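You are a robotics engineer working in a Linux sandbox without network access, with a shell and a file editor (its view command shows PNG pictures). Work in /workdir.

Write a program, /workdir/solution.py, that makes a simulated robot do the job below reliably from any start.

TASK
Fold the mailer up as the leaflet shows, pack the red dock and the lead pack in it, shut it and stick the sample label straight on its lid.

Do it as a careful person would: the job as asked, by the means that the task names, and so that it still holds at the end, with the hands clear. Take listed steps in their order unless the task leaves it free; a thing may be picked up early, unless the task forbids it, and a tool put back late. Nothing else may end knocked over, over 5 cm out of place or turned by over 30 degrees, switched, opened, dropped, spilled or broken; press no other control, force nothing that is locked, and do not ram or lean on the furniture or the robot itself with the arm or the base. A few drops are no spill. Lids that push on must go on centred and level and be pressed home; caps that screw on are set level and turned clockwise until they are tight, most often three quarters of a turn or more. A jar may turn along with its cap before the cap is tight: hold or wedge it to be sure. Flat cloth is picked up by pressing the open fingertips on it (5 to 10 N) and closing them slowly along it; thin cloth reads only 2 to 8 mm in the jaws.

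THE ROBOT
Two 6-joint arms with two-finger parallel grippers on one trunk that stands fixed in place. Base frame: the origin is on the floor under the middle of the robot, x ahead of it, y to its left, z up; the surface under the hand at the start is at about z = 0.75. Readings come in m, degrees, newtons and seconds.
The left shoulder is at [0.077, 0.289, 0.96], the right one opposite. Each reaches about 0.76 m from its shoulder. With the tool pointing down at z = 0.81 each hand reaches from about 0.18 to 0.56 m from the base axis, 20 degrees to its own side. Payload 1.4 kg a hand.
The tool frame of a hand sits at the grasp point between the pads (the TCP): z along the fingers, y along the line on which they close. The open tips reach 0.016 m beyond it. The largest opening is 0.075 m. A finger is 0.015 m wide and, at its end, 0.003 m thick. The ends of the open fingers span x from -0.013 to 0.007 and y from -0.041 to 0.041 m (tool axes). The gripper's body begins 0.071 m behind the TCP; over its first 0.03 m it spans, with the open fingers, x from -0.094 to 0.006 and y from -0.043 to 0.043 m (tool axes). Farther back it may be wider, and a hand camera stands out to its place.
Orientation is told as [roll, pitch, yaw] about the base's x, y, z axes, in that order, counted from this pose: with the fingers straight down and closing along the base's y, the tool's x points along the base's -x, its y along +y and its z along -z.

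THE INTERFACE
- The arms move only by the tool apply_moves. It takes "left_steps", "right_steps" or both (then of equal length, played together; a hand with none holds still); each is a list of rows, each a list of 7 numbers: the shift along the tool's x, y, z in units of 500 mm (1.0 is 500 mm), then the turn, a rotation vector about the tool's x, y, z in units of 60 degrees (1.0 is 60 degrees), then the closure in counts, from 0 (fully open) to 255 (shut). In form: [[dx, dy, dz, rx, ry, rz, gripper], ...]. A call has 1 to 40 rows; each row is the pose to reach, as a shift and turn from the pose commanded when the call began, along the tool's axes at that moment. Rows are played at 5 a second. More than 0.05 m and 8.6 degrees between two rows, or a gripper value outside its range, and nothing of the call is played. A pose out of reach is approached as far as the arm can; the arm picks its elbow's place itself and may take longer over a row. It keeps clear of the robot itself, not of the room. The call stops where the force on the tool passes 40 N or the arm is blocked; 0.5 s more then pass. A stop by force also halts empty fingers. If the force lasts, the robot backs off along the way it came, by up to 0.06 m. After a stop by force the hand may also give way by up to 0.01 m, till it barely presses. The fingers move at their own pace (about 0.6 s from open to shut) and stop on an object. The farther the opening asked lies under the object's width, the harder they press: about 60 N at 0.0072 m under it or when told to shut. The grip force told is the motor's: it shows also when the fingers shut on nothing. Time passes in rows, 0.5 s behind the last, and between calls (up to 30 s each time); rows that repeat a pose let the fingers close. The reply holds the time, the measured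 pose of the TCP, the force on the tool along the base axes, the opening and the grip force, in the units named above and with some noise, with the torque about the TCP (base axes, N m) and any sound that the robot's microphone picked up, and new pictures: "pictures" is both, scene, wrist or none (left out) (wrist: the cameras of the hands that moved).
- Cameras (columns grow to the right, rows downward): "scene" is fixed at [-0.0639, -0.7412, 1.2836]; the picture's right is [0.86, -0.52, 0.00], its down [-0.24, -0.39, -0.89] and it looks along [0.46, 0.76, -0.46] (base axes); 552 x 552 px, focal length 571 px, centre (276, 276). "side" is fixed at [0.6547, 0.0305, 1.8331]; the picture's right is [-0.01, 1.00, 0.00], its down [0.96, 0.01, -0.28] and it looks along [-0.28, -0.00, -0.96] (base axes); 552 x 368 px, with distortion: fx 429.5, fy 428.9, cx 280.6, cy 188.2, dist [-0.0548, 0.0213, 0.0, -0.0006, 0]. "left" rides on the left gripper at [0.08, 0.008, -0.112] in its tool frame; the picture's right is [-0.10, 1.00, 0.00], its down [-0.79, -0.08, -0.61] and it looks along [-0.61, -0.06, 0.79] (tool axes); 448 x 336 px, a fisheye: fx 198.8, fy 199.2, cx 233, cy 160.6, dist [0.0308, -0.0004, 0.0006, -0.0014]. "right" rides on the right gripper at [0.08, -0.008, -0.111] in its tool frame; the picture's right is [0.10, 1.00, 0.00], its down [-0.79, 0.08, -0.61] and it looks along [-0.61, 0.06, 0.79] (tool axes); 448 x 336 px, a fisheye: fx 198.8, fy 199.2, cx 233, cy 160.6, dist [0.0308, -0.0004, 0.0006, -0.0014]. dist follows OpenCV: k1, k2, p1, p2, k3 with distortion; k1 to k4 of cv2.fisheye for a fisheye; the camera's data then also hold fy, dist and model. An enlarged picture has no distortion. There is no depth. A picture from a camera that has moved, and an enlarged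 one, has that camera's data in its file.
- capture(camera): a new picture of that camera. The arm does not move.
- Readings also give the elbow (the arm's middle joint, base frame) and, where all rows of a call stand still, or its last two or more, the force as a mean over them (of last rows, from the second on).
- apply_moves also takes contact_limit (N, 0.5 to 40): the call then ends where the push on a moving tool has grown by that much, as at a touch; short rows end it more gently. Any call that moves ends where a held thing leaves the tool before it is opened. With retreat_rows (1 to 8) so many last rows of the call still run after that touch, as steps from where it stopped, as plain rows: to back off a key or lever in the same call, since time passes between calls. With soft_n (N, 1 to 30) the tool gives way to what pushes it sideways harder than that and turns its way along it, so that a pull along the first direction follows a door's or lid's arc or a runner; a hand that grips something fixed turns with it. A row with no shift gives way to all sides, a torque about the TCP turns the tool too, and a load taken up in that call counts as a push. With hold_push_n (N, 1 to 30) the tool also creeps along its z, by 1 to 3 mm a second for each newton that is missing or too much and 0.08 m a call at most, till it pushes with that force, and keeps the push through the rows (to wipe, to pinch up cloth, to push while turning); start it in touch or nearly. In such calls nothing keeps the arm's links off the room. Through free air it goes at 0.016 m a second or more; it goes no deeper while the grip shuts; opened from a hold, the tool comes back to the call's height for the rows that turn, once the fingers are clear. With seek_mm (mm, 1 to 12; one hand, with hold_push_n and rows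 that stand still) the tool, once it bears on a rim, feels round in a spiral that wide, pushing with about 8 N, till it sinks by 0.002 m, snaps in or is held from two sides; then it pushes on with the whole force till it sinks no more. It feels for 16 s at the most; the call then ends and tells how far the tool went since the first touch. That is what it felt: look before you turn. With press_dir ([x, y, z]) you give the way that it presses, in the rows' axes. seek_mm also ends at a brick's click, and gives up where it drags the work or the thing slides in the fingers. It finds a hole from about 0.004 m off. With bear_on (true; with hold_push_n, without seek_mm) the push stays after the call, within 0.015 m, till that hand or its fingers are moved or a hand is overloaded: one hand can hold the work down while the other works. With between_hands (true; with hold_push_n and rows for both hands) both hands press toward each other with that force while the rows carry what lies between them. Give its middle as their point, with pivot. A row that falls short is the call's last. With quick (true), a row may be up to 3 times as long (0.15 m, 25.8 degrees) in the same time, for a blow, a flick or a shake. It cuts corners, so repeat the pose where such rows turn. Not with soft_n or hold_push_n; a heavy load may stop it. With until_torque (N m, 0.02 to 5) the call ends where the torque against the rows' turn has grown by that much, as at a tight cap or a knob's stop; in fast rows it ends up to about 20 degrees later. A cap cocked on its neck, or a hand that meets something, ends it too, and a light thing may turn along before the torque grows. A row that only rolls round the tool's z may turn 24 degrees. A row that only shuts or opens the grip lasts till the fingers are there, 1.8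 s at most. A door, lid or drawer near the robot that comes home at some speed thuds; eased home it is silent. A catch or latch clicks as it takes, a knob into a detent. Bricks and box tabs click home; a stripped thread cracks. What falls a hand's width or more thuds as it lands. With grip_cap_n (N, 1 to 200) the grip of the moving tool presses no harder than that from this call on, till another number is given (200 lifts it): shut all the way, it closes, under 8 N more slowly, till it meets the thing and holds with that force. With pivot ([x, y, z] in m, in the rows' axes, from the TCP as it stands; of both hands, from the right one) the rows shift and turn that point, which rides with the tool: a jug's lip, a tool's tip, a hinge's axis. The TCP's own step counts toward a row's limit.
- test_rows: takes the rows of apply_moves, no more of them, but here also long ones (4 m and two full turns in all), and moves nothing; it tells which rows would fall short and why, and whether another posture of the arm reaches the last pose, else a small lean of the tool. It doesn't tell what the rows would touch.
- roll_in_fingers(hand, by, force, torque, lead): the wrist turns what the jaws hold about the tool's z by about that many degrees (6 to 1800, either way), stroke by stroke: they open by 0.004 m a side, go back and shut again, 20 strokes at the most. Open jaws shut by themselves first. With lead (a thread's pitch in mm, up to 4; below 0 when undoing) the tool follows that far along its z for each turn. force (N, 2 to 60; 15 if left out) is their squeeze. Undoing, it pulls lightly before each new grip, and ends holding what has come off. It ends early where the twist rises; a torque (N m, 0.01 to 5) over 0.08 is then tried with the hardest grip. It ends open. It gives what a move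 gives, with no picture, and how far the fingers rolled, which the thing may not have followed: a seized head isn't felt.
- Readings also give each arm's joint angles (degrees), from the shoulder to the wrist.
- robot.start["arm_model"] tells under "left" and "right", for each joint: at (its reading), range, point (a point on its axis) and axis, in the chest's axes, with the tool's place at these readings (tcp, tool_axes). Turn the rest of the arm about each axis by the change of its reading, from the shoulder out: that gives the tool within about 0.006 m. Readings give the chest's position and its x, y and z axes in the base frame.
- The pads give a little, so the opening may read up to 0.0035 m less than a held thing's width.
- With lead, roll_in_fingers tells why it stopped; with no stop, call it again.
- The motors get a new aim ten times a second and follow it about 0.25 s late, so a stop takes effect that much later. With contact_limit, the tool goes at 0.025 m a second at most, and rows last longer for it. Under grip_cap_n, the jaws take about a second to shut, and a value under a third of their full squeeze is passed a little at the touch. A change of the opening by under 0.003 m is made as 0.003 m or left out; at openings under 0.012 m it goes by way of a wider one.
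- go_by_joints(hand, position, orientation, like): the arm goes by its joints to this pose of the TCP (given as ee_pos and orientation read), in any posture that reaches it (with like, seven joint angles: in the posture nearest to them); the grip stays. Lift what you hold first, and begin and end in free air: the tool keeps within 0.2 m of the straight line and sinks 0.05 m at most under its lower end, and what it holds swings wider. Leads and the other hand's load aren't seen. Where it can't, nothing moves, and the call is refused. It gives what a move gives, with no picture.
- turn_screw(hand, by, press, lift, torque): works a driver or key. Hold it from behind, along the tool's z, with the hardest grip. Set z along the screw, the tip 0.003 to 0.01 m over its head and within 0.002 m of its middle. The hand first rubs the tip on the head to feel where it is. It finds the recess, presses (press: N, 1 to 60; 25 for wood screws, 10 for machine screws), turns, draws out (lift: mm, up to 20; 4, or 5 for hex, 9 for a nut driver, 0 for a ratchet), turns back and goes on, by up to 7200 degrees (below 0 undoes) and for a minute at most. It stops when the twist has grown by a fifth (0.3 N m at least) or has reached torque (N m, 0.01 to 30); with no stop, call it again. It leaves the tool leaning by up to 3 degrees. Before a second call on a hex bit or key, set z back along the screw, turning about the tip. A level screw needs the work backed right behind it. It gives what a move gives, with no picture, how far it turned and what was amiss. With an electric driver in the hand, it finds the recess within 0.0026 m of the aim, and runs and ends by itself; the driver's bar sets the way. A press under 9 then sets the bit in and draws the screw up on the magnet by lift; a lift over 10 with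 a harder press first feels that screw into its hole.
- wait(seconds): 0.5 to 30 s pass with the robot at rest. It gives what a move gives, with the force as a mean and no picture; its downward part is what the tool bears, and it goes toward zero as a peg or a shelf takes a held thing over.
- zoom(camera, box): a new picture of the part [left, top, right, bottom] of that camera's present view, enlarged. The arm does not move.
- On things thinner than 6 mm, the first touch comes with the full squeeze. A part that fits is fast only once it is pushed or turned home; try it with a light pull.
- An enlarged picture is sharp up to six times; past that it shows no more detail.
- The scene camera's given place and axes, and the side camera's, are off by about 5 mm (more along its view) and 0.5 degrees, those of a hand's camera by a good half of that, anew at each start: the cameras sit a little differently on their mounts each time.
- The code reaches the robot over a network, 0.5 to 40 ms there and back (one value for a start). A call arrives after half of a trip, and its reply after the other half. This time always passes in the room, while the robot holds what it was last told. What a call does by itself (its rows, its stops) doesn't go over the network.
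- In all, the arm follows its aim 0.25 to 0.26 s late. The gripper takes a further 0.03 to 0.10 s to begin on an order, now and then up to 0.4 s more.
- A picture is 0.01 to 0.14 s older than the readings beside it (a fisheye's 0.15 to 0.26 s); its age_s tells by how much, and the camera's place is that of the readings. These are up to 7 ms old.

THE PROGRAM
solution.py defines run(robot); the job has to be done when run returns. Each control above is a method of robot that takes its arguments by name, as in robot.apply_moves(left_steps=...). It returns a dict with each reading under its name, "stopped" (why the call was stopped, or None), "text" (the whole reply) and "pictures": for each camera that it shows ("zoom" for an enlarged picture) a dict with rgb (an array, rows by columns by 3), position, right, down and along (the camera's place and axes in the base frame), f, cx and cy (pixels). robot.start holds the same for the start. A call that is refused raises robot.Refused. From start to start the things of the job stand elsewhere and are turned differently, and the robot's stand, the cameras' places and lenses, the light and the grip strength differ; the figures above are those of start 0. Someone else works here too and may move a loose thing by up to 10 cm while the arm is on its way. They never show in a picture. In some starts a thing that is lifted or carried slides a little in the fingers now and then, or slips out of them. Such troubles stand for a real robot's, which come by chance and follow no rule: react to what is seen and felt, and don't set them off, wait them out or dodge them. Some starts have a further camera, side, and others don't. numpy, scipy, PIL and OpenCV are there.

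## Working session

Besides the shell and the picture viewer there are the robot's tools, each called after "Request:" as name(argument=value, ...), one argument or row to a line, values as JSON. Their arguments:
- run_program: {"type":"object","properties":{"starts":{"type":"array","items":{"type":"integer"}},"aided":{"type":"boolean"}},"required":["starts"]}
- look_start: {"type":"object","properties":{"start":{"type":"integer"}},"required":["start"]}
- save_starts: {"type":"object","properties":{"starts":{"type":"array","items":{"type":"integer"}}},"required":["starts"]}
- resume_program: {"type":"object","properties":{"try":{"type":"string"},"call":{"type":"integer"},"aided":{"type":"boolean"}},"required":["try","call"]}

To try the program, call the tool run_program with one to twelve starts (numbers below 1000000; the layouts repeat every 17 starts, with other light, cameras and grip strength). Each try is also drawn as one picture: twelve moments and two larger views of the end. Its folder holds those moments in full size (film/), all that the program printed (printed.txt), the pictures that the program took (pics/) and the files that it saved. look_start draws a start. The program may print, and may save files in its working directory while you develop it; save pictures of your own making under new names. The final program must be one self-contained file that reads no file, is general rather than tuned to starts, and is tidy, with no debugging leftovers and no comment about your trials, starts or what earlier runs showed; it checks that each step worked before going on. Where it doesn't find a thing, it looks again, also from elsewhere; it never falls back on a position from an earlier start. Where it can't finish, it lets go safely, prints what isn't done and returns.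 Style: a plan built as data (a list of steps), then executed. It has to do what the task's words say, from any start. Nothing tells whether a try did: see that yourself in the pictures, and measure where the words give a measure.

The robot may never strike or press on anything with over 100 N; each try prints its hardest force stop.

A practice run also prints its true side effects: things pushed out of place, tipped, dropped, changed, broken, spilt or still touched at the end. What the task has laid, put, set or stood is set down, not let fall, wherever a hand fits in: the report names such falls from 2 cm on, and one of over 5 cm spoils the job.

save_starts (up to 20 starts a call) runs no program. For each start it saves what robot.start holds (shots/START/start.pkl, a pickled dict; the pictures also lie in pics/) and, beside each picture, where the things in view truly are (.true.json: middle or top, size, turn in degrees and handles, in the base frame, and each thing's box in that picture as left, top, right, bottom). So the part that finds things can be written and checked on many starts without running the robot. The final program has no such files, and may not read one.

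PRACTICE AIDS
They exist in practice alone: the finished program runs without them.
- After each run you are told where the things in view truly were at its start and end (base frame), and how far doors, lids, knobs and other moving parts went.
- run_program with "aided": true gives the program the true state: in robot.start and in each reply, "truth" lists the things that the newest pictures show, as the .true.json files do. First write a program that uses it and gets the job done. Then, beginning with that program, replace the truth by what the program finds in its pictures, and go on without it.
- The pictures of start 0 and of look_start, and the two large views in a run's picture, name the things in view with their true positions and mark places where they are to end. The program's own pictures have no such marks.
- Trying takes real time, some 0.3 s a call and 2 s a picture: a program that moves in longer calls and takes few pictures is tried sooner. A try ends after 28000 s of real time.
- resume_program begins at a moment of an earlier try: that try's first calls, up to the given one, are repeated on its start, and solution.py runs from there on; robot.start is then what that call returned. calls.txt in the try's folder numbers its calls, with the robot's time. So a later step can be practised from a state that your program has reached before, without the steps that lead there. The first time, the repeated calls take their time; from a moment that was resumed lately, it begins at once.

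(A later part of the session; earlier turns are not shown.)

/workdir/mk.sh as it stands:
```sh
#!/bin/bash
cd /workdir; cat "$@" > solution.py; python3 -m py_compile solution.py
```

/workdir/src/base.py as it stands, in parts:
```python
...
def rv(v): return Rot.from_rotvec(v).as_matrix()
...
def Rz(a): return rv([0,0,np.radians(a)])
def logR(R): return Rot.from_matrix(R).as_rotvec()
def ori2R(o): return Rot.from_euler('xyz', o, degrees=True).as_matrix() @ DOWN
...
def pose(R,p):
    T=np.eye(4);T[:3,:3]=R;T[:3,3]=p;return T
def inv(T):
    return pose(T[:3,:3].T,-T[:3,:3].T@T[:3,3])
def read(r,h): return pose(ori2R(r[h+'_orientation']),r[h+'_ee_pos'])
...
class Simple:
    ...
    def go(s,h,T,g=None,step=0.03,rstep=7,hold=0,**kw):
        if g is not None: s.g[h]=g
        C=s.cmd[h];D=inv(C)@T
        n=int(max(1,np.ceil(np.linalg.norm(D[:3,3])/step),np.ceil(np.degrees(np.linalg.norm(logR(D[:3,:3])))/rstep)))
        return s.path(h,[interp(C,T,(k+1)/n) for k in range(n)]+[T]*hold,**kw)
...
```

View /workdir/v/a.png

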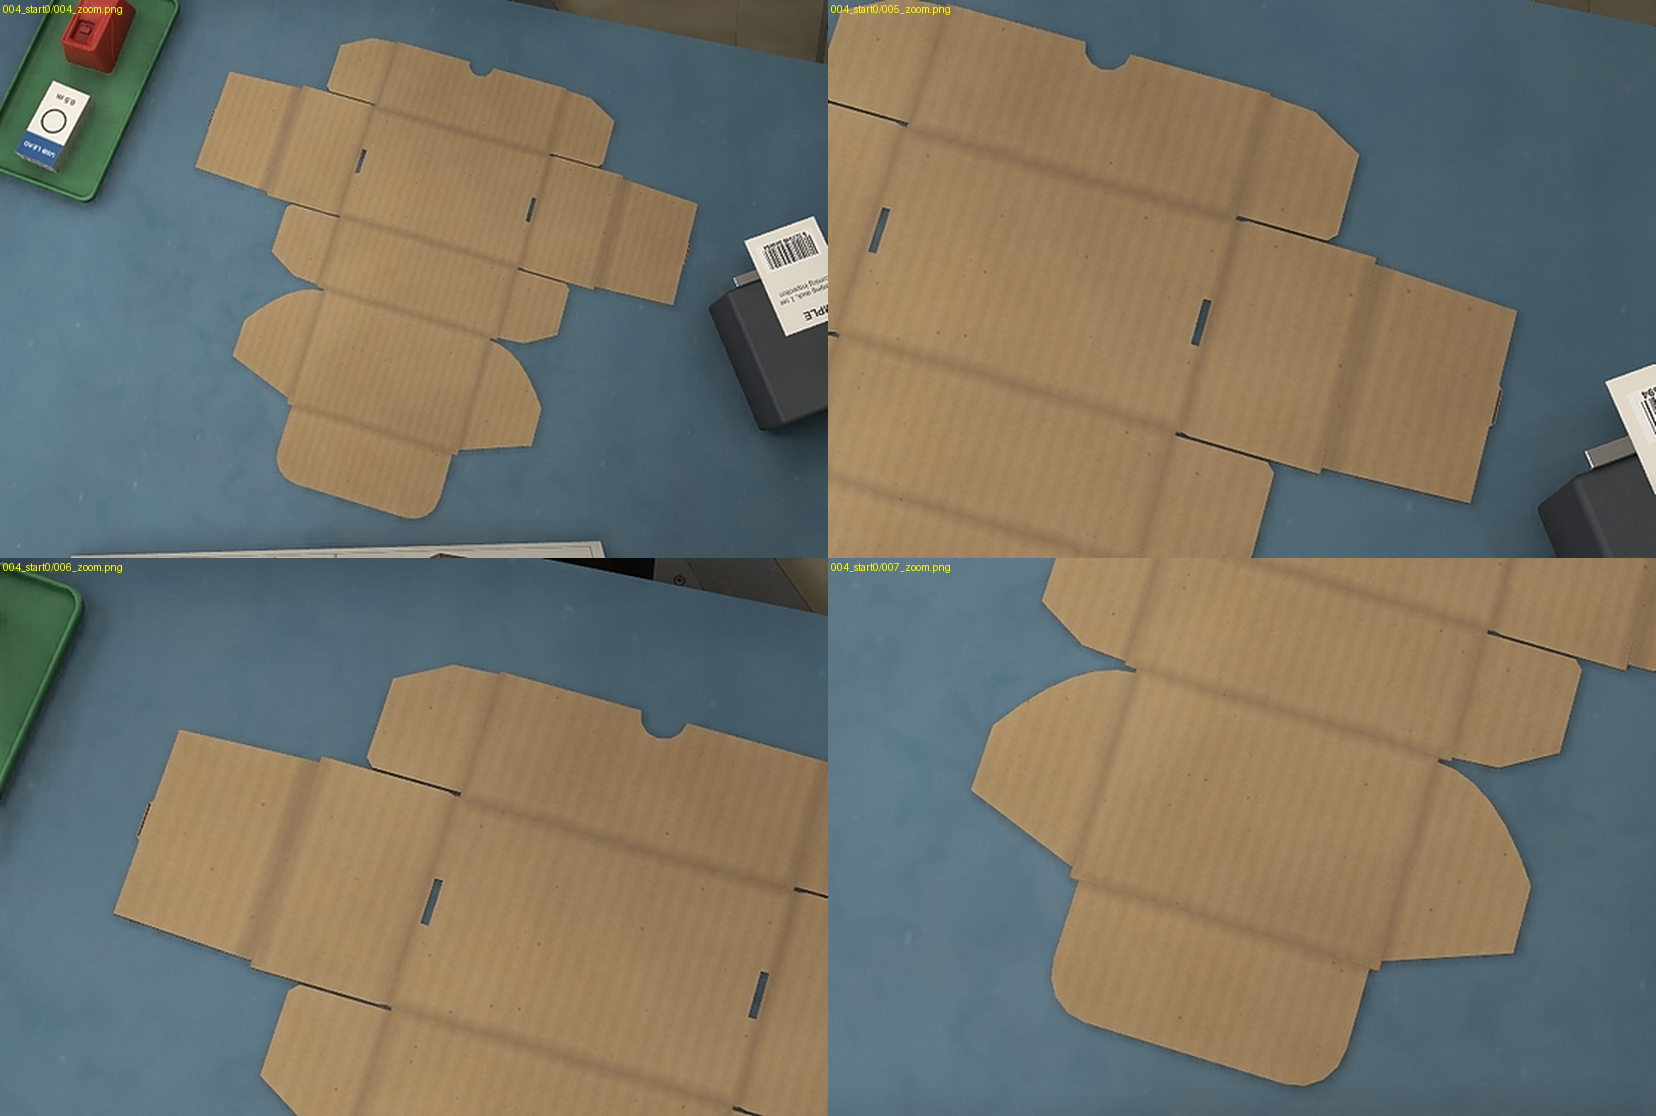

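```bash
cd /workdir; cat > src/cam.py <<'EOF'
def project(cam, P):
    """Pixels and depths of base-frame points."""
    d = np.asarray(P, float) - cam['position']
    x, y, z = d @ cam['right'], d @ cam['down'], d @ cam['along']
    k = cam.get('dist')
    if cam.get('model') == 'fisheye':
        r = np.hypot(x, y) + 1e-12
        t = np.arctan2(r, z)
        s = t * (1 + k[0]*t**2 + k[1]*t**4 + k[2]*t**6 + k[3]*t**8) / r
        a, b = x * s, y * s
    else:
        zz = np.maximum(z, 1e-3)
        a, b = x / zz, y / zz
        if k is not None:
            r2 = np.minimum(a*a + b*b, 2.0)
            s = 1 + k[0]*r2 + k[1]*r2**2 + k[4]*r2**3
            a, b = (a*s + 2*k[2]*a*b + k[3]*(r2 + 2*a*a), b*s + k[2]*(r2 + 2*b*b) + 2*k[3]*a*b)
    return np.stack([cam['cx'] + cam['f']*a, cam['cy'] + cam.get('fy', cam['f'])*b], -1), z
EOF
cat > exp/rect.py <<'EOF'
exec(open('src/base.py').read());exec(open('src/cam.py').read())
import pickle
log=pickle.load(open('runs/004_start0/log.pkl','rb'))
c=np.array([0.377,0.041,0.7515]);R=Rz(-15.7)
s=4
xs=np.arange(-125*s,290*s)/s;ys=np.arange(-225*s,225*s)/s
X,Y=np.meshgrid(xs,ys,indexing='ij')
P=c+np.stack([X,Y,0*X],-1)/1000@R.T
out=np.zeros(X.shape+(3,),np.uint8)
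for tag,r,_ in log[1:5]:
    cam=r['pictures']['zoom'];uv,z=project(cam,P)
    im=cv2.remap(cam['rgb'],uv[...,0].astype('f4'),uv[...,1].astype('f4'),cv2.INTER_CUBIC)
    H,W=cam['rgb'].shape[:2]
    m=(uv[...,0]>2)&(uv[...,0]<W-3)&(uv[...,1]>2)&(uv[...,1]<H-3)
    out[m]=im[m]
f=out.astype(float);m=((f[...,0]-f[...,2])>15).astype('u1')
cs,hi=cv2.findContours(m,cv2.RETR_CCOMP,cv2.CHAIN_APPROX_NONE)
for cn in cs:
    if cv2.contourArea(cn)>200:
        a=cv2.approxPolyDP(cn,2.0,True)[:,0]
        print([(float(xs[p[1]]),float(ys[p[0]])) for p in a])
for x in range(-120,290,20): cv2.line(out,(0,(x+125)*s),(12,(x+125)*s),(255,255,0))
cv2.imwrite('v/rect.png',out[...,::-1])
EOF
python3 exp/rect.py
```

```text
[(250.25, 203.5), (247.5, 202.25), (246.0, 200.5), (244.0, 200.0), (244.0, 197.5), (246.5, 192.75), (246.0, 192.0), (246.5, 190.25), (247.25, 190.0), (247.5, 187.25), (248.75, 185.75), (248.75, 183.75), (250.25, 182.25), (249.75, 180.25), (251.0, 178.25), (251.75, 173.5), (255.25, 164.75), (264.25, 133.75), (270.0, 118.25), (275.5, 98.5), (289.75, 54.75), (289.5, 71.0)]
[(-51.0, -210.0), (-50.0, -210.75), (-16.25, -210.75), (-11.75, -212.5), (1.0, -212.5), (5.5, -210.75), (39.75, -210.75), (40.5, -209.5), (43.25, -146.25), (44.0, -144.5), (46.0, -144.25), (46.5, -143.5), (47.0, -120.5), (52.0, -124.25), (92.5, -123.75), (106.25, -100.5), (108.25, -79.0), (110.25, -77.0), (110.25, -74.0), (111.0, -72.75), (112.25, -73.25), (113.25, -81.25), (116.5, -89.75), (121.25, -97.75), (129.25, -107.5), (141.25, -118.5), (154.0, -127.5), (183.75, -127.75), (184.75, -127.25), (204.0, -74.0), (205.0, -72.75), (208.75, -72.25), (209.75, -70.75), (209.75, -68.75), (211.0, -67.75), (244.75, -68.0), (254.25, -66.25), (261.75, -61.0), (265.5, -55.5), (267.75, -46.5), (268.0, 46.0), (266.5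, 54.5), (262.0, 61.75), (254.0, 67.25), (246.5, 68.75), (210.75, 69.0), (209.5, 72.75), (208.5, 73.5), (205.75, 73.5), (204.0, 75.75), (186.75, 124.75), (184.5, 128.75), (154.5, 128.75), (142.25, 120.25), (133.25, 112.5), (122.5, 100.75), (116.75, 91.25), (113.5, 82.75), (112.5, 75.25), (111.5, 74.0), (110.75, 74.75), (110.5, 78.25), (108.75, 80.0), (106.75, 101.25), (92.75, 125.5), (53.5, 126.0), (52.0, 125.5), (48.25, 122.0), (47.5, 122.25), (47.25, 144.5), (46.5, 145.75), (44.0, 147.0), (41.25, 210.75), (40.5, 212.5), (5.75, 212.75), (3.5, 214.25), (-12.75, 214.25), (-15.5, 212.75), (-50.0, 212.5), (-51.75, 188.0), (-53.25, 147.75), (-54.25, 146.25), (-56.5, 145.25), (-57.0, 122.5), (-58.25, 122.5), (-62.75, 126.25), (-102.0, 126.0), (-116.5, 101.75), (-117.75, 82.5), (-119.5, 78.5), (-119.75, 13.0), (-118.5, 11.75), (-114.0, 10.25), (-110.5, 6.75), (-109.0, 0.0), (-110.25, -4.25), (-114.0, -8.0), (-119.75, -10.5), (-119.75, -76.25), (-118.0, -80.0), (-117.0, -98.5), (-102.5, -123.75), (-64.0, -124.25), (-62.0, -123.75), (-58.25, -120.0), (-57.5, -120.25), (-57.25, -142.5), (-56.75, -143.75), (-54.0, -145.0)]
[(-15.75, 76.25), (-15.75, 78.0), (-14.5, 79.0), (4.75, 79.0), (6.0, 77.25), (5.5, 75.75), (4.25, 75.0), (-14.75, 75.25)]
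[(-16.0, -75.75), (-15.0, -73.5), (-11.75, -73.25), (4.75, -73.5), (5.75, -74.75), (5.5, -76.25), (4.5, -77.0), (-14.75, -77.0)]
```

```bash
cd /workdir; cat > exp/calib0.py <<'EOF'
exec(open('src/base.py').read());exec(open('src/cam.py').read())
import pickle,sys
from scipy.ndimage import map_coordinates
half=[(-114.6,11),(-114.6,78.4),(-113,79),(-111.5,100.3),(-97,125),(-57.5,125.1),(-53,121),(-52,121.5),(-52,144.8),(-48.4,146),(-45.3,211.6),(-10.8,211.6),(-7.5,213.4),(7.5,213.4),(10.8,211.6),(45.3,211.6),(48.4,146),(52,144.8),(52,121.5),(53,121),(57.5,125.1),(97,125),(111.5,100.3),(113,79),(114.6,78.4),(115.5,73.5),(117.3,74),(118.5,82),(121.7,90.4),(127,99.3),(136.3,109.5),(147,119),(159.3,128.1),(189.7,128.1),(209.5,73.5),(214.6,72.8),(215,68.4),(251,68.4),(259.3,66.7),(267,61.2),(271.3,54),(273,46)]
poly=np.array(half+[(x,-y) for x,y in half[::-1]])/1000
pts=[];tan=[]
for a,b in zip(poly[:-1],poly[1:]):
    L=np.linalg.norm(b-a)
    if L<0.007: continue
    n=max(1,int(L/0.005))
    for k in range(n): pts.append(a+(b-a)*(k+.5)/n);tan.append((b-a)/L)
pts=np.array(pts);tan=np.array(tan);nor=np.stack([-tan[:,1],tan[:,0]],1)
def camT(c): return pose(Rot.from_matrix(np.array([c['right'],c['down'],c['along']]).T).as_matrix(),c['position'])
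def withT(c,T): return dict(c,position=T[:3,3],right=T[:3,0],down=T[:3,1],along=T[:3,2])
def fit(cam,M,T):
    f=cv2.GaussianBlur(cam['rgb'].astype('f4'),(0,0),0.6)
    ch=(f[...,0]-f[...,2])/(f.sum(-1)+30); lum=f.mean(-1)
    P=np.c_[pts,np.full(len(pts),0.0005)]@M[:3,:3].T+M[:3,3];N=np.c_[nor,0*nor[:,0]]@M[:3,:3].T;Tn=np.c_[tan,0*nor[:,0]]@M[:3,:3].T
    for rng in(25,18,12,8,5,4,3,3):
        c=withT(cam,T);uv,_=project(c,P);t=project(c,P+Tn*1e-3)[0]-uv;n=np.stack([-t[:,1],t[:,0]],1);n/=np.linalg.norm(n,axis=1)[:,None]
        n*=np.sign(((project(c,P+N*1e-3)[0]-uv)*n).sum(1))[:,None]
        s=np.arange(-rng-3,rng+3.1,0.5);q=uv[:,None]+n[:,None]*s[None,:,None]
        v=map_coordinates(ch,[q[...,1],q[...,0]],order=1);rb=map_coordinates(f[...,0],[q[...,1],q[...,0]],order=1)
        ok=(v[:,:-12]>0.09)&(v[:,12:]<-0.06)
        g=np.where(ok,rb[:,5:-7]-rb[:,7:-5],-1)
        k=g.argmax(1);i=np.arange(len(k));good=(g[i,k]>0)&(k>0)&(k<g.shape[1]-1)
        G=rb[:,5:-7]-rb[:,7:-5];kk=np.clip(k,1,g.shape[1]-2);a,b,cc=G[i,kk-1],G[i,kk],G[i,kk+1]
        off=s[6:-6][k]+0.5*np.clip(0.5*(a-cc)/(a-2*b+cc-1e-6),-1,1)
        tgt=(uv+n*off[:,None])[good]
        for it in range(4):
            def res(x): return ((project(withT(cam,T@pose(rv(x[:3]),x[3:])),P[good])[0]-tgt)*n[good]).sum(1)
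            r=res(np.zeros(6));J=np.stack([(res(np.eye(6)[j]*1e-5)-r)/1e-5 for j in range(6)],1)
            w=1/(1+(r/(rng/4))**2);x=-np.linalg.solve(J.T@(J*w[:,None])+np.diag([1e2]*3+[1e4]*3),J.T@(w*r));T=T@pose(rv(x[:3]),x[3:])
    return T,good.sum(),np.median(abs(r))
if __name__=='__main__':
    log=pickle.load(open('runs/004_start0/log.pkl','rb'))
    M=pose(Rz(-15.7),[0.377,0.041,0.751]);out=[]
    for h,r,cmd in log[5:]:
        cam=r['pictures'][h];T0=camT(cam);T,n,e=fit(cam,M,T0);Tr=read(r,h)
        Tt=T@inv(T0)@Tr
        print(h[0],np.array(r[h+'_joint angles'])[[0,1,3,4,5,6]].round(0),n,round(e,2),'dtcp',((Tt-Tr)[:3,3]*1e3).round(1),'drot',np.degrees(logR(Tr[:3,:3].T@Tt[:3,:3])).round(1),'cmd',((Tr-cmd[h])[:3,3]*1e3).round(0))
        out.append((h,r[h+'_joint angles'],Tr,T0,T,n,e,cmd[h]))
    pickle.dump(out,open('v/cal.pkl','wb'))
EOF
python3 exp/calib0.py
```

```text
Traceback (most recent call last):
  File "/workdir/exp/calib0.py", line 39, in <module>
    cam=r['pictures'][h];T0=camT(cam);T,n,e=fit(cam,M,T0);Tr=read(r,h)
                                                             ~~~~^^^^^
  File "<string>", line 17, in read
KeyError: 'left_orientation'
```

```bash
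cd /workdir; cat > exp/kin0.py <<'EOF'
exec(open('src/base.py').read())
import pickle
def camT(c): return pose(Rot.from_matrix(np.array([c['right'],c['down'],c['along']]).T).as_matrix(),c['position'])
for i in (0,3,9,16):
    s=pickle.load(open(f'shots/{i}/start.pkl','rb'))
    for h in('left','right'):
        m=s['arm_model'][h];q=np.radians(m['at']);P=np.array(m['point']);A=np.array(m['axis'])
        # undo to zero
        T=pose(np.array(m['tool_axes']).T,m['tcp'])
        P=P.copy();A=A.copy()
        for j in range(6,-1,-1):
            if j==2: continue
            R=rv(-A[j]/np.linalg.norm(A[j])*q[j]);D=pose(R,P[j]-R@P[j])
            T=D@T
            for k in range(j+1,7): P[k]=R@P[k]+D[:3,3];A[k]=R@A[k]
        if i in(0,16): print(i,h);print(np.c_[P,A]);print(T[:3])
        Mt=inv(read(s,h))@camT(s['pictures'][h]);print('mount',Mt[:3,3],np.degrees(logR(Mt[:3,:3])))
EOF
python3 exp/kin0.py
```

```text
0 left
[[ 0.06    0.3    -0.0409  0.      0.     -1.    ]
 [ 0.08    0.3     0.      0.      1.      0.    ]
 [ 0.08    0.3     0.      0.      0.      0.    ]
 [ 0.08    0.3     0.264   0.      1.      0.    ]
 [ 0.02    0.3     0.509   0.      1.     -0.    ]
 [-0.0195  0.2999  0.583  -1.      0.     -0.0001]
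 [ 0.02    0.2647  0.583   0.      1.      0.    ]]
[[ 1.     -0.0001 -0.      0.064 ]
 [-0.      0.     -1.      0.1337]
 [ 0.0001  1.     -0.      0.583 ]]
mount [ 0.0809  0.0082 -0.1117] [-28.3794 -31.3447  91.7552]
0 right
[[ 0.06   -0.3    -0.0409  0.      0.      1.    ]
 [ 0.08   -0.2999  0.      0.      1.      0.    ]
 [ 0.08   -0.2999  0.      0.      0.      0.    ]
 [ 0.08   -0.3     0.2639  0.      1.      0.    ]
 [ 0.02   -0.3     0.509   0.      1.      0.    ]
 [-0.0195 -0.3     0.5829  1.     -0.0001 -0.0001]
 [ 0.02   -0.2646  0.5829  0.0001  1.     -0.    ]]
[[ 1.     -0.0002  0.0001  0.064 ]
 [-0.0001 -0.      1.     -0.1337]
 [-0.0001 -1.     -0.      0.583 ]]
mount [ 0.0796 -0.0097 -0.1124] [-30.5041 -27.7599  81.0455]
mount [ 0.0812  0.0083 -0.1114] [-28.5048 -31.3621  91.7561]
mount [ 0.0796 -0.01   -0.1122] [-30.6133 -27.7275  81.1417]
mount [ 0.081   0.0084 -0.1115] [-28.4004 -31.3852  91.7077]
mount [ 0.0801 -0.0096 -0.1121] [-30.5627 -27.8198  81.0301]
16 left
[[ 0.06    0.3    -0.0409  0.      0.     -1.    ]
 [ 0.08    0.3     0.      0.0001  1.      0.    ]
 [ 0.08    0.3     0.      0.      0.      0.    ]
 [ 0.08    0.3     0.264   0.0001  1.      0.    ]
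 [ 0.0199  0.3     0.5089  0.0001  1.     -0.    ]
 [-0.0196  0.3     0.5829 -1.      0.0001 -0.0001]
 [ 0.0199  0.2647  0.5828 -0.      1.     -0.0001]]
[[ 1.     -0.0001  0.      0.0638]
 [ 0.      0.0001 -1.      0.1337]
 [ 0.      1.      0.0001  0.5829]]
mount [ 0.081   0.008  -0.1117] [-28.4466 -31.2091  91.8217]
16 right
[[ 0.06   -0.3    -0.0409  0.      0.      1.    ]
 [ 0.08   -0.3     0.     -0.      1.      0.    ]
 [ 0.08   -0.3     0.      0.      0.      0.    ]
 [ 0.08   -0.2999  0.264  -0.      1.      0.    ]
 [ 0.0199 -0.3     0.509  -0.      1.      0.    ]
 [-0.0196 -0.3     0.5829  1.      0.     -0.    ]
 [ 0.0199 -0.2647  0.5829 -0.0001  1.     -0.0001]]
[[ 1.     -0.0001 -0.0001  0.0639]
 [ 0.     -0.0001  1.     -0.1337]
 [-0.0001 -1.     -0.0001  0.5829]]
mount [ 0.0798 -0.0099 -0.1126] [-30.6088 -27.5974  81.1925]
```

```bash
cd /workdir; cat > src/kin.py <<'EOF'
SIDE = {'left': 1, 'right': -1}
QLIM = np.radians([[-148, 173], [-88, 118], [2, 175], [-88, 88], [2, 178], [-118, 118]])
def chain(h):
    s = SIDE[h]
    P = np.array([[.06, .3*s, .9191], [.08, .3*s, .96], [.08, .3*s, 1.224], [.02, .3*s, 1.469], [-.0195, .3*s, 1.543], [.02, .2647*s, 1.543]])
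    A = np.array([[0, 0, -s], [0, 1, 0], [0, 1, 0], [0, 1, 0], [-s, 0, 0], [0, 1, 0]], float)
    return P, A, pose(np.array([[1, 0, 0], [0, 0, -s], [0, s, 0]], float), [.064, .1337*s, 1.543])
CHAIN = {h: chain(h) for h in SIDE}
def axrot(a, q):
    K = np.array([[0, -a[2], a[1]], [a[2], 0, -a[0]], [-a[1], a[0], 0]])
    return np.eye(3) + np.sin(q)*K + (1-np.cos(q))*K@K
def fk(h, q, full=False):
    P, A, T0 = CHAIN[h]
    T = np.eye(4); ps = []; axs = []
    for p, a, x in zip(P, A, q):
        ps.append(T[:3, :3]@p + T[:3, 3]); axs.append(T[:3, :3]@a)
        R = axrot(a, x); T = T @ pose(R, p - R@p)
    T = T @ T0
    return (T, np.array(ps), np.array(axs)) if full else T
def jac(h, q):
    T, ps, axs = fk(h, q, True)
    return T, np.vstack([np.cross(axs, T[:3, 3]-ps).T, axs.T])
def ik(h, T, q0=None, clip=False):
    q = np.radians([20, 40, 80, 55, 90, 0.]) if q0 is None else np.array(q0, float)
    for _ in range(60):
        F, J = jac(h, q)
        e = np.r_[T[:3, 3]-F[:3, 3], 0.2*logR(T[:3, :3]@F[:3, :3].T)]
        if np.abs(e).max() < 1e-5: break
        J[3:] *= 0.2
        d = np.linalg.solve(J.T@J + 1e-5*np.eye(6), J.T@e)
        q = q + d*min(1, 0.4/np.abs(d).max())
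        if clip: q = np.clip(q, QLIM[:, 0], QLIM[:, 1])
    return q, np.abs(e).max()
def joints(r, h): return np.radians(np.array(r[h+'_joint angles'])[[0, 1, 3, 4, 5, 6]])
EOF
python3 - <<'EOF'
import re
s=open('/workdir/exp/calib0.py').read()
s=s.replace("import pickle,sys","import pickle,sys\nexec(open('src/kin.py').read())")
s=s.replace("Tr=read(r,h)","Tr=T0@inv(inv(read(log[0][1],h))@camT(log[0][1]['pictures'][h]));q=np.degrees(ik(h,Tr)[0])")
s=s.replace("np.array(r[h+'_joint angles'])[[0,1,3,4,5,6]].round(0)","q.round(0)").replace("r[h+'_joint angles']","q")
s=s.replace("    for h,r,cmd in log[5:]:","    for h in SIDE: print(fk(h,joints(log[0][1],h))-read(log[0][1],h))\n    for h,r,cmd in log[5:]:")
open('/workdir/exp/calib0.py','w').write(s)
EOF
python3 exp/calib0.py
```

```text
[[ 0.      0.0018  0.0002 -0.0001]
 [ 0.0018 -0.      0.0012  0.    ]
 [-0.0002  0.0012 -0.      0.0002]
 [ 0.      0.      0.      0.    ]]
[[-0.      0.      0.      0.    ]
 [ 0.      0.      0.0003  0.0004]
 [-0.      0.0003 -0.     -0.0001]
 [ 0.      0.      0.      0.    ]]
l [ -1.  36. 102.  32.  45. -15.] 211 0.15 dtcp [0.6 3.  0.3] drot [ 0.5  2.3 -3.8] cmd [-8.  3.  1.]
l [32. 70. 22. 83. 97.  7.] 173 0.15 dtcp [-10.5   6.9  -6.5] drot [ 0.2  4.  -0.3] cmd [ 15. -11.   2.]
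l [ 14.  14. 129.   8.  78.   6.] 207 0.14 dtcp [-2.8  5.9 -5.4] drot [-0.6  3.6 -1.7] cmd [ -2.   3. -10.]
l [ 38.  24.  98.  50.  77. -38.] 202 0.14 dtcp [ 2.7 13.1 -1.6] drot [ 1.6  3.1 -2.2] cmd [-2.  2.  1.]
l [ 16.  47.  65.  57.  63. -58.] 222 0.11 dtcp [-1.7  7.8 -2.3] drot [ 2.5  2.  -2.7] cmd [-1.  3.  3.]
l [ 29.  61.  39.  83.  63. -48.] 200 0.1 dtcp [-1.5 10.4 -2.2] drot [ 1.9  2.5 -2.5] cmd [48. 25.  0.]
l [ 31.  15. 125.  24.  93. -31.] 135 0.18 dtcp [-0.1 11.4 -3.7] drot [ 1.8  3.1 -0.8] cmd [ 29.  32. -24.]
l [ 26.  36.  78.  52.  70. -26.] 198 0.11 dtcp [-0.6  8.8 -2. ] drot [ 0.9  3.3 -2.1] cmd [25. 33.  3.]
l [  1.  32.  97.  60.  49. -70.] 233 0.1 dtcp [1.3 2.9 1.8] drot [ 2.   0.8 -3.2] cmd [ 34.  31. -15.]
l [ 23.  30. 101.  40.  52.   9.] 177 0.12 dtcp [ 2.7  9.6 -2.1] drot [-0.9  2.6 -3.3] cmd [ 24.  34. -22.]
l [ 27.  25. 112.  19.  65.  38.] 181 0.11 dtcp [ 2.6 12.  -5.8] drot [-2.4  2.3 -2.6] cmd [ 29.  33. -17.]
l [  0.  19. 123.  16.  38. -21.] 211 0.13 dtcp [ 0.   1.6 -3.1] drot [ 0.7  2.1 -3.9] cmd [ 26.  34. -21.]
l [ 29.  43.  70.  47.  94. -40.] 185 0.12 dtcp [-0.3 11.  -3.6] drot [ 2.1  2.9 -0.9] cmd [27. 34. 13.]
l [ 8. 48. 59. 61. 85. 23.] 144 0.09 dtcp [-2.4  3.2 -0.7] drot [-1.5  3.1 -1.1] cmd [27. 33.  9.]
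l [ 36.  41.  72.  46. 103.  36.] 167 0.11 dtcp [-0.5 10.9 -6.4] drot [-2.3  2.8  0.3] cmd [18. 38. -9.]
l [ 37.  37.  91.  28. 111.  27.] 150 0.08 dtcp [ 1.1 13.1 -6.4] drot [-1.9  3.   0.3] cmd [27. 32. -8.]
l [  6.  24. 116.  26.  58.  -5.] 234 0.14 dtcp [-0.9  3.8 -0.2] drot [-0.1  2.9 -2.9] cmd [ 41.  29. -14.]
l [15. 35. 80. 41. 86. 32.] 143 0.08 dtcp [-1.9  7.2 -4.1] drot [-2.   2.8 -1.3] cmd [24. 39. 10.]
l [ 29.  41.  82.  23.  88. -19.] 144 0.12 dtcp [-0.8 12.8 -7.8] drot [ 0.9  3.9 -1.1] cmd [35. 33. 22.]
l [29. 43. 75. 43. 80. 14.] 170 0.11 dtcp [ 0.9  9.6 -3.1] drot [-1.3  3.1 -1.2] cmd [33. 30.  8.]
l [ 8. 27. 99. 31. 80.  6.] 155 0.12 dtcp [-3.7  4.3 -4.6] drot [-0.6  3.4 -1.8] cmd [ 25.  35. -12.]
l [ 34.  17. 128.   5.  86.   5.] 210 0.16 dtcp [ 0.5 13.4 -6.3] drot [-0.7  3.7 -1.3] cmd [ 34.  29. -22.]
r [ 13.  46.  61.  87.  68. -38.] 201 0.09 dtcp [ 1.9  9.7 -2.9] drot [ 0.7 -6.6 -1.1] cmd [-39. -69.  23.]
r [ 34.  23. 115.  23. 116.  69.] 156 0.12 dtcp [1.7 7.9 6.3] drot [-4.1  1.9  1.4] cmd [ -7. -70.  12.]
r [ 26.   1. 141.   9.  95.  64.] 177 0.1 dtcp [ 1.6  7.  12. ] drot [-4.8  1.  -0.1] cmd [-23. -44.   9.]
r [ 13.  37.  89.  37.  56. -18.] 205 0.09 dtcp [-2.5  8.3 11.7] drot [-1.9 -4.6 -2.6] cmd [-10. -88.  13.]
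r [ 33.  45.  81.  58.  56. -26.] 162 0.12 dtcp [-6.5 12.8  5.2] drot [-1.3 -4.9 -2.7] cmd [ 16. -36.   3.]
r [ 29.  24. 101.  48.  83. -24.] 216 0.12 dtcp [-5.6 16.   1. ] drot [-1.5 -5.2 -0.9] cmd [-22. -48.  11.]
r [ 36.   3. 121.  49.  94.  50.] 237 0.12 dtcp [ 1.5 13.4  2.6] drot [-5.2 -0.   0.1] cmd [-23.  -5.  12.]
r [ 28.  31. 105.  40.  81.  56.] 173 0.12 dtcp [3.4 8.4 4.2] drot [-5.   0.3 -1. ] cmd [ -1. -54.   6.]
r [ 26.  17. 134. -15.  90.  35.] 181 0.1 dtcp [-3.7  8.8 16.5] drot [-4.6 -1.4 -0.5] cmd [ -8. -72.   2.]
r [20. 65. 25. 86. 75.  9.] 170 0.1 dtcp [20.3 15.  -4.8] drot [-4.1 -5.3 -1.1] cmd [  1. -88.   9.]
r [ 36.  14. 132.  15.  97.  37.] 216 0.12 dtcp [ 0.1 13.1  6.7] drot [-4.8 -1.2  0.2] cmd [-22. -33.  -5.]
r [42. 47. 69. 61. 87. 34.] 203 0.14 dtcp [-0.5 13.1  0.6] drot [-4.7 -1.6 -0.1] cmd [ 38. -38. -13.]
r [18. 27. 96. 54. 93. 51.] 146 0.09 dtcp [5.3 7.6 2.9] drot [-4.9  0.1 -0. ] cmd [-35. -64.   4.]
r [ 31.  -1. 139.  22.  72.  22.] 194 0.11 dtcp [ 0.3 12.3 10.2] drot [-4.  -2.8 -1.3] cmd [-23.  -1.  -8.]
r [44. 33. 92. 33. 71. -9.] 149 0.1 dtcp [-8.2 12.7  9. ] drot [-2.2 -4.3 -1.3] cmd [ 40. -29. -15.]
r [ 52.  17. 132.   5. 119.  84.] 174 0.1 dtcp [-2.6  9.1  8.7] drot [-3.3  2.8  1.3] cmd [ 15. -23. -12.]
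r [44. 47. 76. 48. 76. -8.] 146 0.11 dtcp [-6.7 13.1  3.5] drot [-2.4 -4.4 -0.9] cmd [ 46. -36. -13.]
r [  7.   4. 135.  10.  77.  71.] 136 0.1 dtcp [ 1.2  0.  14.6] drot [-4.8  1.6 -1.4] cmd [-48. -62.   8.]
r [ 50.  23. 122.  10. 113.  70.] 198 0.11 dtcp [-3.  10.7  8.2] drot [-4.1  2.   1.1] cmd [ 24. -32. -10.]
r [ 45.  28. 100.  31. 110.  97.] 180 0.12 dtcp [-3.1  6.4  7.2] drot [-2.8  3.5  0.7] cmd [ 37. -52. -11.]
r [ 48.  24. 118.  37. 131.  96.] 143 0.1 dtcp [-1.8  7.3 -0.5] drot [-1.8  3.7  2.3] cmd [-12. -38.  -8.]
r [ 53.  16. 131.   5. 127.  95.] 175 0.09 dtcp [-3.2  6.2  8.9] drot [-2.3  3.1  1.8] cmd [ 18. -37. -16.]
```

```bash
cd /workdir; cat > exp/calib1.py <<'EOF'
exec(open('src/base.py').read());exec(open('src/kin.py').read())
import pickle
from scipy.optimize import least_squares
D=pickle.load(open('v/cal.pkl','rb'))
def grav(h,q):
    T,ps,axs=fk(h,q,True)
    cm=[(ps[1]+ps[2])/2,(ps[2]+ps[3])/2,ps[4],(T@[-.044,0,-.11,1])[:3]];ms=[1.2,1.0,0.4,0.9];first=[1,2,3,5]
    tau=np.zeros(6)
    for c,m,f in zip(cm,ms,first):
        for j in range(f+1): tau[j]+=axs[j]@np.cross(c-ps[j],[0,0,-9.81*m])
    return tau
for name,use in(('off',0),('off+sag',1),('off+sag+scale',2)):
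  def model(x,h,q,Tr,T0):
    y=x[3:][:24] if h=='left' else x[27:]
    dq=y[:6]+(use>0)*y[12:18]*grav(h,q)+(use>1)*y[18:24]*(q-np.radians([20,40,80,55,90,0.]))
    return fk(h,q+dq)@inv(fk(h,q))@T0@pose(rv(y[6:9]),y[9:12])
  def res(x,show=False):
    o=[]
    for h,q,Tr,T0,T,n,e,c in D:
        Tm=model(x,h,np.radians(q),Tr,T0);W=pose(Rz(np.degrees(x[2])),[0,0,0]);W[:3,3]=np.array([.377,.041,0])-W[:3,:3]@[.377,.041,0]+[x[0],x[1],0];Tt=W@T
        K=inv(T0)@Tr
        o.append(np.r_[((Tm@K)-(Tt@K))[:3,3]*1e3,np.degrees(logR(Tm[:3,:3].T@Tt[:3,:3]))*3])
    if show: return np.array(o)
    return np.r_[np.ravel(o),x[:2]*2e3,x[2]*200,x[3:]*10]
  x=least_squares(res,np.zeros(51),loss='soft_l1').x
  r=res(x,True);print(name,'rms',r[:22].std(0).round(2),r[22:].std(0).round(2),x[:3])
  for y in(x[3:27],x[27:]): print('  off',np.degrees(y[:6]).round(2),'mount',np.degrees(y[6:9]).round(2),(y[9:12]*1e3).round(1),'sag',np.degrees(y[12:18]).round(2),'sc',y[18:].round(3))
  if use==1: print(r.round(1)[:22])
EOF
python3 exp/calib1.py
```

```text
off rms [2.36 2.14 1.66 0.57 0.76 0.61] [3.11 1.4  2.24 1.34 0.99 0.37] [-0.0003  0.0121  0.0331]
  off [-2.56  0.69 -0.56  3.53  0.15  0.19] mount [ 0.09  0.06 -0.2 ] [ 0.2  0.3 -0.9] sag [-0. -0.  0. -0.  0.  0.] sc [ 0. -0.  0.  0. -0.  0.]
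  off [ 0.92 -0.76  1.75 -4.85 -3.57 -0.52] mount [-0.09  0.22 -0.54] [5.3 5.1 3. ] sag [0. 0. 0. 0. 0. 0.] sc [0. 0. 0. 0. 0. 0.]
off+sag rms [2.08 2.31 1.53 0.7  0.73 0.52] [3.12 1.29 1.45 1.61 1.01 0.39] [-0.0005  0.0093  0.0274]
  off [-2.17  0.64 -0.15  3.56  0.25  0.23] mount [-0.03 -0.01 -0.3 ] [ 0.2 -1.   0.3] sag [-0.    0.03 -0.25  1.    0.26  0.  ] sc [ 0.  0. -0.  0. -0.  0.]
  off [ 0.6  -2.72  2.32 -4.57 -3.74 -0.54] mount [-0.33  0.16 -0.6 ] [4.8 3.1 4.3] sag [ 0.    0.17 -0.04  0.36  1.08  0.  ] sc [0. 0. 0. 0. 0. 0.]
[[-1.7  0.2 -2.2  0.2  0.3 -1. ]
 [ 8.7  5.2  4.5  1.2 -2.5 -0.5]
 [ 0.7  0.3 -0.1 -0.5 -0.6  0. ]
 [-0.8 -3.3  1.3  0.9  1.3 -0.3]
 [-0.3  0.5 -1.4  0.2  0.1 -0.3]
 [ 1.5 -0.6  1.4  1.5  0.   0.2]
 [-0.3 -2.4  1.6 -0.9  0.2  0.1]
 [ 0.2  0.1 -0.4  1.   0.2  0.9]
 [-2.2  0.6 -1.2 -0.5  0.3 -0.2]
 [-0.9 -3.7  1.2  0.9  1.   0.1]
 [-0.9 -5.1  1.2  0.4  0.3  0.4]
 [ 0.3  1.3 -0.2  0.2 -0.7 -0.7]
 [-0.3 -0.2 -0.7 -0.6  0.6 -0.1]
 [-1.5  3.1 -2.   0.  -0.5  0.4]
 [ 1.1  0.3  1.8 -0.1 -0.9  0.8]
 [-0.  -2.1  1.3 -0.6  0.2 -0.1]
 [-0.6  0.3 -1.7  0.1 -0.   0.2]
 [-0.3  0.2 -0.8 -0.5 -0.3 -0.4]
 [ 1.  -2.  -0.4 -0.2  0.3 -0. ]
 [-1.2  0.  -0.9 -0.8 -0.4  1.4]
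 [ 0.8  1.6  0.5 -0.3  0.  -0.3]
 [-0.2 -3.9  0.3 -0.8 -0.1 -0. ]]
off+sag+scale rms [1.78 2.05 1.31 0.68 0.77 0.65] [1.21 1.02 1.31 1.04 1.09 0.85] [-0.0007  0.0032  0.0157]
  off [-1.33  6.09 -5.56  4.06  0.09  0.28] mount [-0.07  0.18 -0.21] [-0.3  0.2 -0.4] sag [ 0.   -0.45  0.65  0.73  6.25 -0.  ] sc [-0.017  0.066  0.021  0.012  0.045 -0.002]
  off [-0.17  1.96 -0.83 -4.2  -3.69 -0.49] mount [-0.35  0.16 -0.53] [4.3 2.7 4.5] sag [-0.   -0.48  1.14 -4.67  2.81  0.  ] sc [ 0.015  0.063 -0.02  -0.082  0.015  0.001]
```

```bash
cd /workdir; cat > exp/e3.py <<'EOF'
import pickle
def run(robot):
    S=Simple(robot)
    log=[]
    def keep(tag,r):
        log.append((tag,{k:v for k,v in r.items() if k not in('truth',)},{h:S.cmd[h].copy() for h in S.cmd}))
    keep('start',robot.start)
    for h,sg in(('right',-1),('left',1)):
        o=[0,0,30*sg];p=[0.28,0.42*sg,0.98]
        S.r=robot.go_by_joints(hand=h,position=p,orientation=o);S.cmd[h]=pose(ori2R(o),p);keep('home',S.r)
    M=[t for t in robot.start['truth'] if t['name']=='mailer'][0]
    c=np.array(M['centre']);R=Rz(M['yaw']+90)
    rng=np.random.default_rng(1)
    lim=QLIM+np.radians([12,-12])
    for h,sg in(('left',1),('right',-1)):
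        for k in range(14):
            while True:
                p=c+R@[rng.uniform(-0.1,0.12),sg*rng.uniform(-0.05,0.2),rng.uniform(0.06,0.13)]
                o=[-sg*rng.uniform(-10,55),rng.uniform(-35,10),-sg*rng.uniform(-40,80)]
                q,e=ik(h,pose(ori2R(o),p))
                if e<1e-4 and (q>lim[:,0]).all() and (q<lim[:,1]).all() and q[2]>0.75: break
            S.go(h,pose(ori2R(o),p),g=255,hold=4,pictures='wrist');keep(h,S.r)
            d=np.radians([1,1,1,2,2,3])*rng.choice([-1,1],6)
            for m in range(6):
                q=q+d*(1 if m<3 else -1)*0.7
                S.go(h,fk(h,q),hold=2 if m in(2,5) else 0,pictures='wrist' if m in(2,5) else 'none');keep(h,S.r)
        S.go(h,pose(ori2R([0,0,30*sg]),[0.28,0.42*sg,0.98]))
    pickle.dump(log,open('log.pkl','wb'))
EOF
./mk.sh src/base.py src/kin.py exp/e3.py
```

```text
(no output)
```

Request:
run_program(
  starts=[9],
  aided=true,
)

```text
start 9: the program ran to its end; ended at 245 s after 200 calls; force stops 0; side effects: none; picture: runs/005_start9/film.png
truly, at the start (base frame, m): mailer middle [0.413, 0.03, 0.751], turned -87.0 degrees; red dock middle [0.404, -0.253, 0.779], turned 143.0 degrees; mailer inside top [0.417, 0.03, 0.752], turned -87.0 degrees; lead pack middle [0.344, -0.325, 0.765], turned 137.0 degrees; sample label middle [0.396, 0.39, 0.825], turned -60.0 degrees; mailer right inner wall middle [0.423, -0.15, 0.751], turned to -0.1 degrees (shut 90.0, open 0.0); sample tray middle [0.375, -0.288, 0.757], turned 140.0 degrees; mailer right wall top middle [0.421, -0.117, 0.751], turned to -0.1 degrees (shut 90.0, open 0.0); mailer right front ear middle [0.337, -0.075, 0.751], turned to 0.0 degrees (shut 90.0, open 0.0); mailer right outer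 wall middle [0.419, -0.083, 0.751], turned to 0.1 degrees (shut 90.0, open 0.0); mailer left front ear middle [0.327, 0.127, 0.751], turned to 0.0 degrees (shut 90.0, open 0.0); mailer front wall middle [0.331, 0.026, 0.751], turned to 0.0 degrees (shut 90.0, open 0.0); mailer right back ear middle [0.5, -0.066, 0.751], turned to -0.0 degrees (shut 90.0, open 0.0); mailer left outer wall middle [0.407, 0.143, 0.751], turned to 0.0 degrees (shut 90.0, open 0.0); mailer left wall top middle [0.406, 0.177, 0.751], turned to -0.0 degrees (shut 90.0, open 0.0); mailer left inner wall middle [0.404, 0.211, 0.751], turned to -0.0 degrees (shut 90.0, open 0.0)
truly, at the end (base frame, m): mailer middle [0.413, 0.03, 0.751], turned -87.0 degrees; red dock middle [0.404, -0.253, 0.779], turned 143.0 degrees; mailer inside top [0.417, 0.03, 0.752], turned -87.0 degrees; lead pack middle [0.344, -0.325, 0.765], turned 137.0 degrees; sample label middle [0.396, 0.39, 0.825], turned -60.0 degrees; label feeder middle [0.434, 0.411, 0.787], turned -60.0 degrees; sample tray middle [0.375, -0.288, 0.757], turned 140.0 degrees; mailer left inner wall middle [0.404, 0.211, 0.751], turned to -0.0 degrees (shut 90.0, open 0.0); mailer left wall top middle [0.406, 0.177, 0.751], turned to -0.0 degrees (shut 90.0, open 0.0); mailer left front ear middle [0.327, 0.127, 0.751], turned to 0.0 degrees (shut 90.0, open 0.0); mailer right inner wall middle [0.423, -0.15, 0.751], turned to -0.1 degrees (shut 90.0, open 0.0); mailer left outer wall middle [0.407, 0.143, 0.751], turned to 0.0 degrees (shut 90.0, open 0.0); mailer right wall top middle [0.421, -0.117, 0.751], turned to -0.1 degrees (shut 90.0, open 0.0); mailer right front ear middle [0.337, -0.075, 0.751], turned to 0.0 degrees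 (shut 90.0, open 0.0); mailer left back ear middle [0.489, 0.135, 0.751], turned to -0.0 degrees (shut 90.0, open 0.0); mailer right outer wall middle [0.419, -0.083, 0.751], turned to 0.1 degrees (shut 90.0, open 0.0)
truly, parts that move: mailer right inner wall turns from 90 (shut) to 0 (open) degrees: -0.1 at the start, -0.1 to -0.1 on the way, -0.1 at the end; mailer right wall top turns from 90 (shut) to 0 (open) degrees: -0.1 at the start, -0.1 to -0.1 on the way, -0.1 at the end; mailer right front ear turns from 90 (shut) to 0 (open) degrees: 0 at the start, 0 to 0 on the way, 0 at the end; mailer right outer wall turns from 90 (shut) to 0 (open) degrees: 0.1 at the start, 0.1 to 0.1 on the way, 0.1 at the end; mailer left front ear turns from 90 (shut) to 0 (open) degrees: 0 at the start, 0 to 0 on the way, 0 at the end; mailer front wall turns from 90 (shut) to 0 (open) degrees: 0 at the start, 0 to 0 on the way, 0 at the end; mailer right back ear turns from 90 (shut) to 0 (open) degrees: -0 at the start, -0 to -0 on the way, -0 at the end; mailer left outer wall turns from 90 (shut) to 0 (open) degrees: 0 at the start, 0 to 0 on the way, 0 at the end
```

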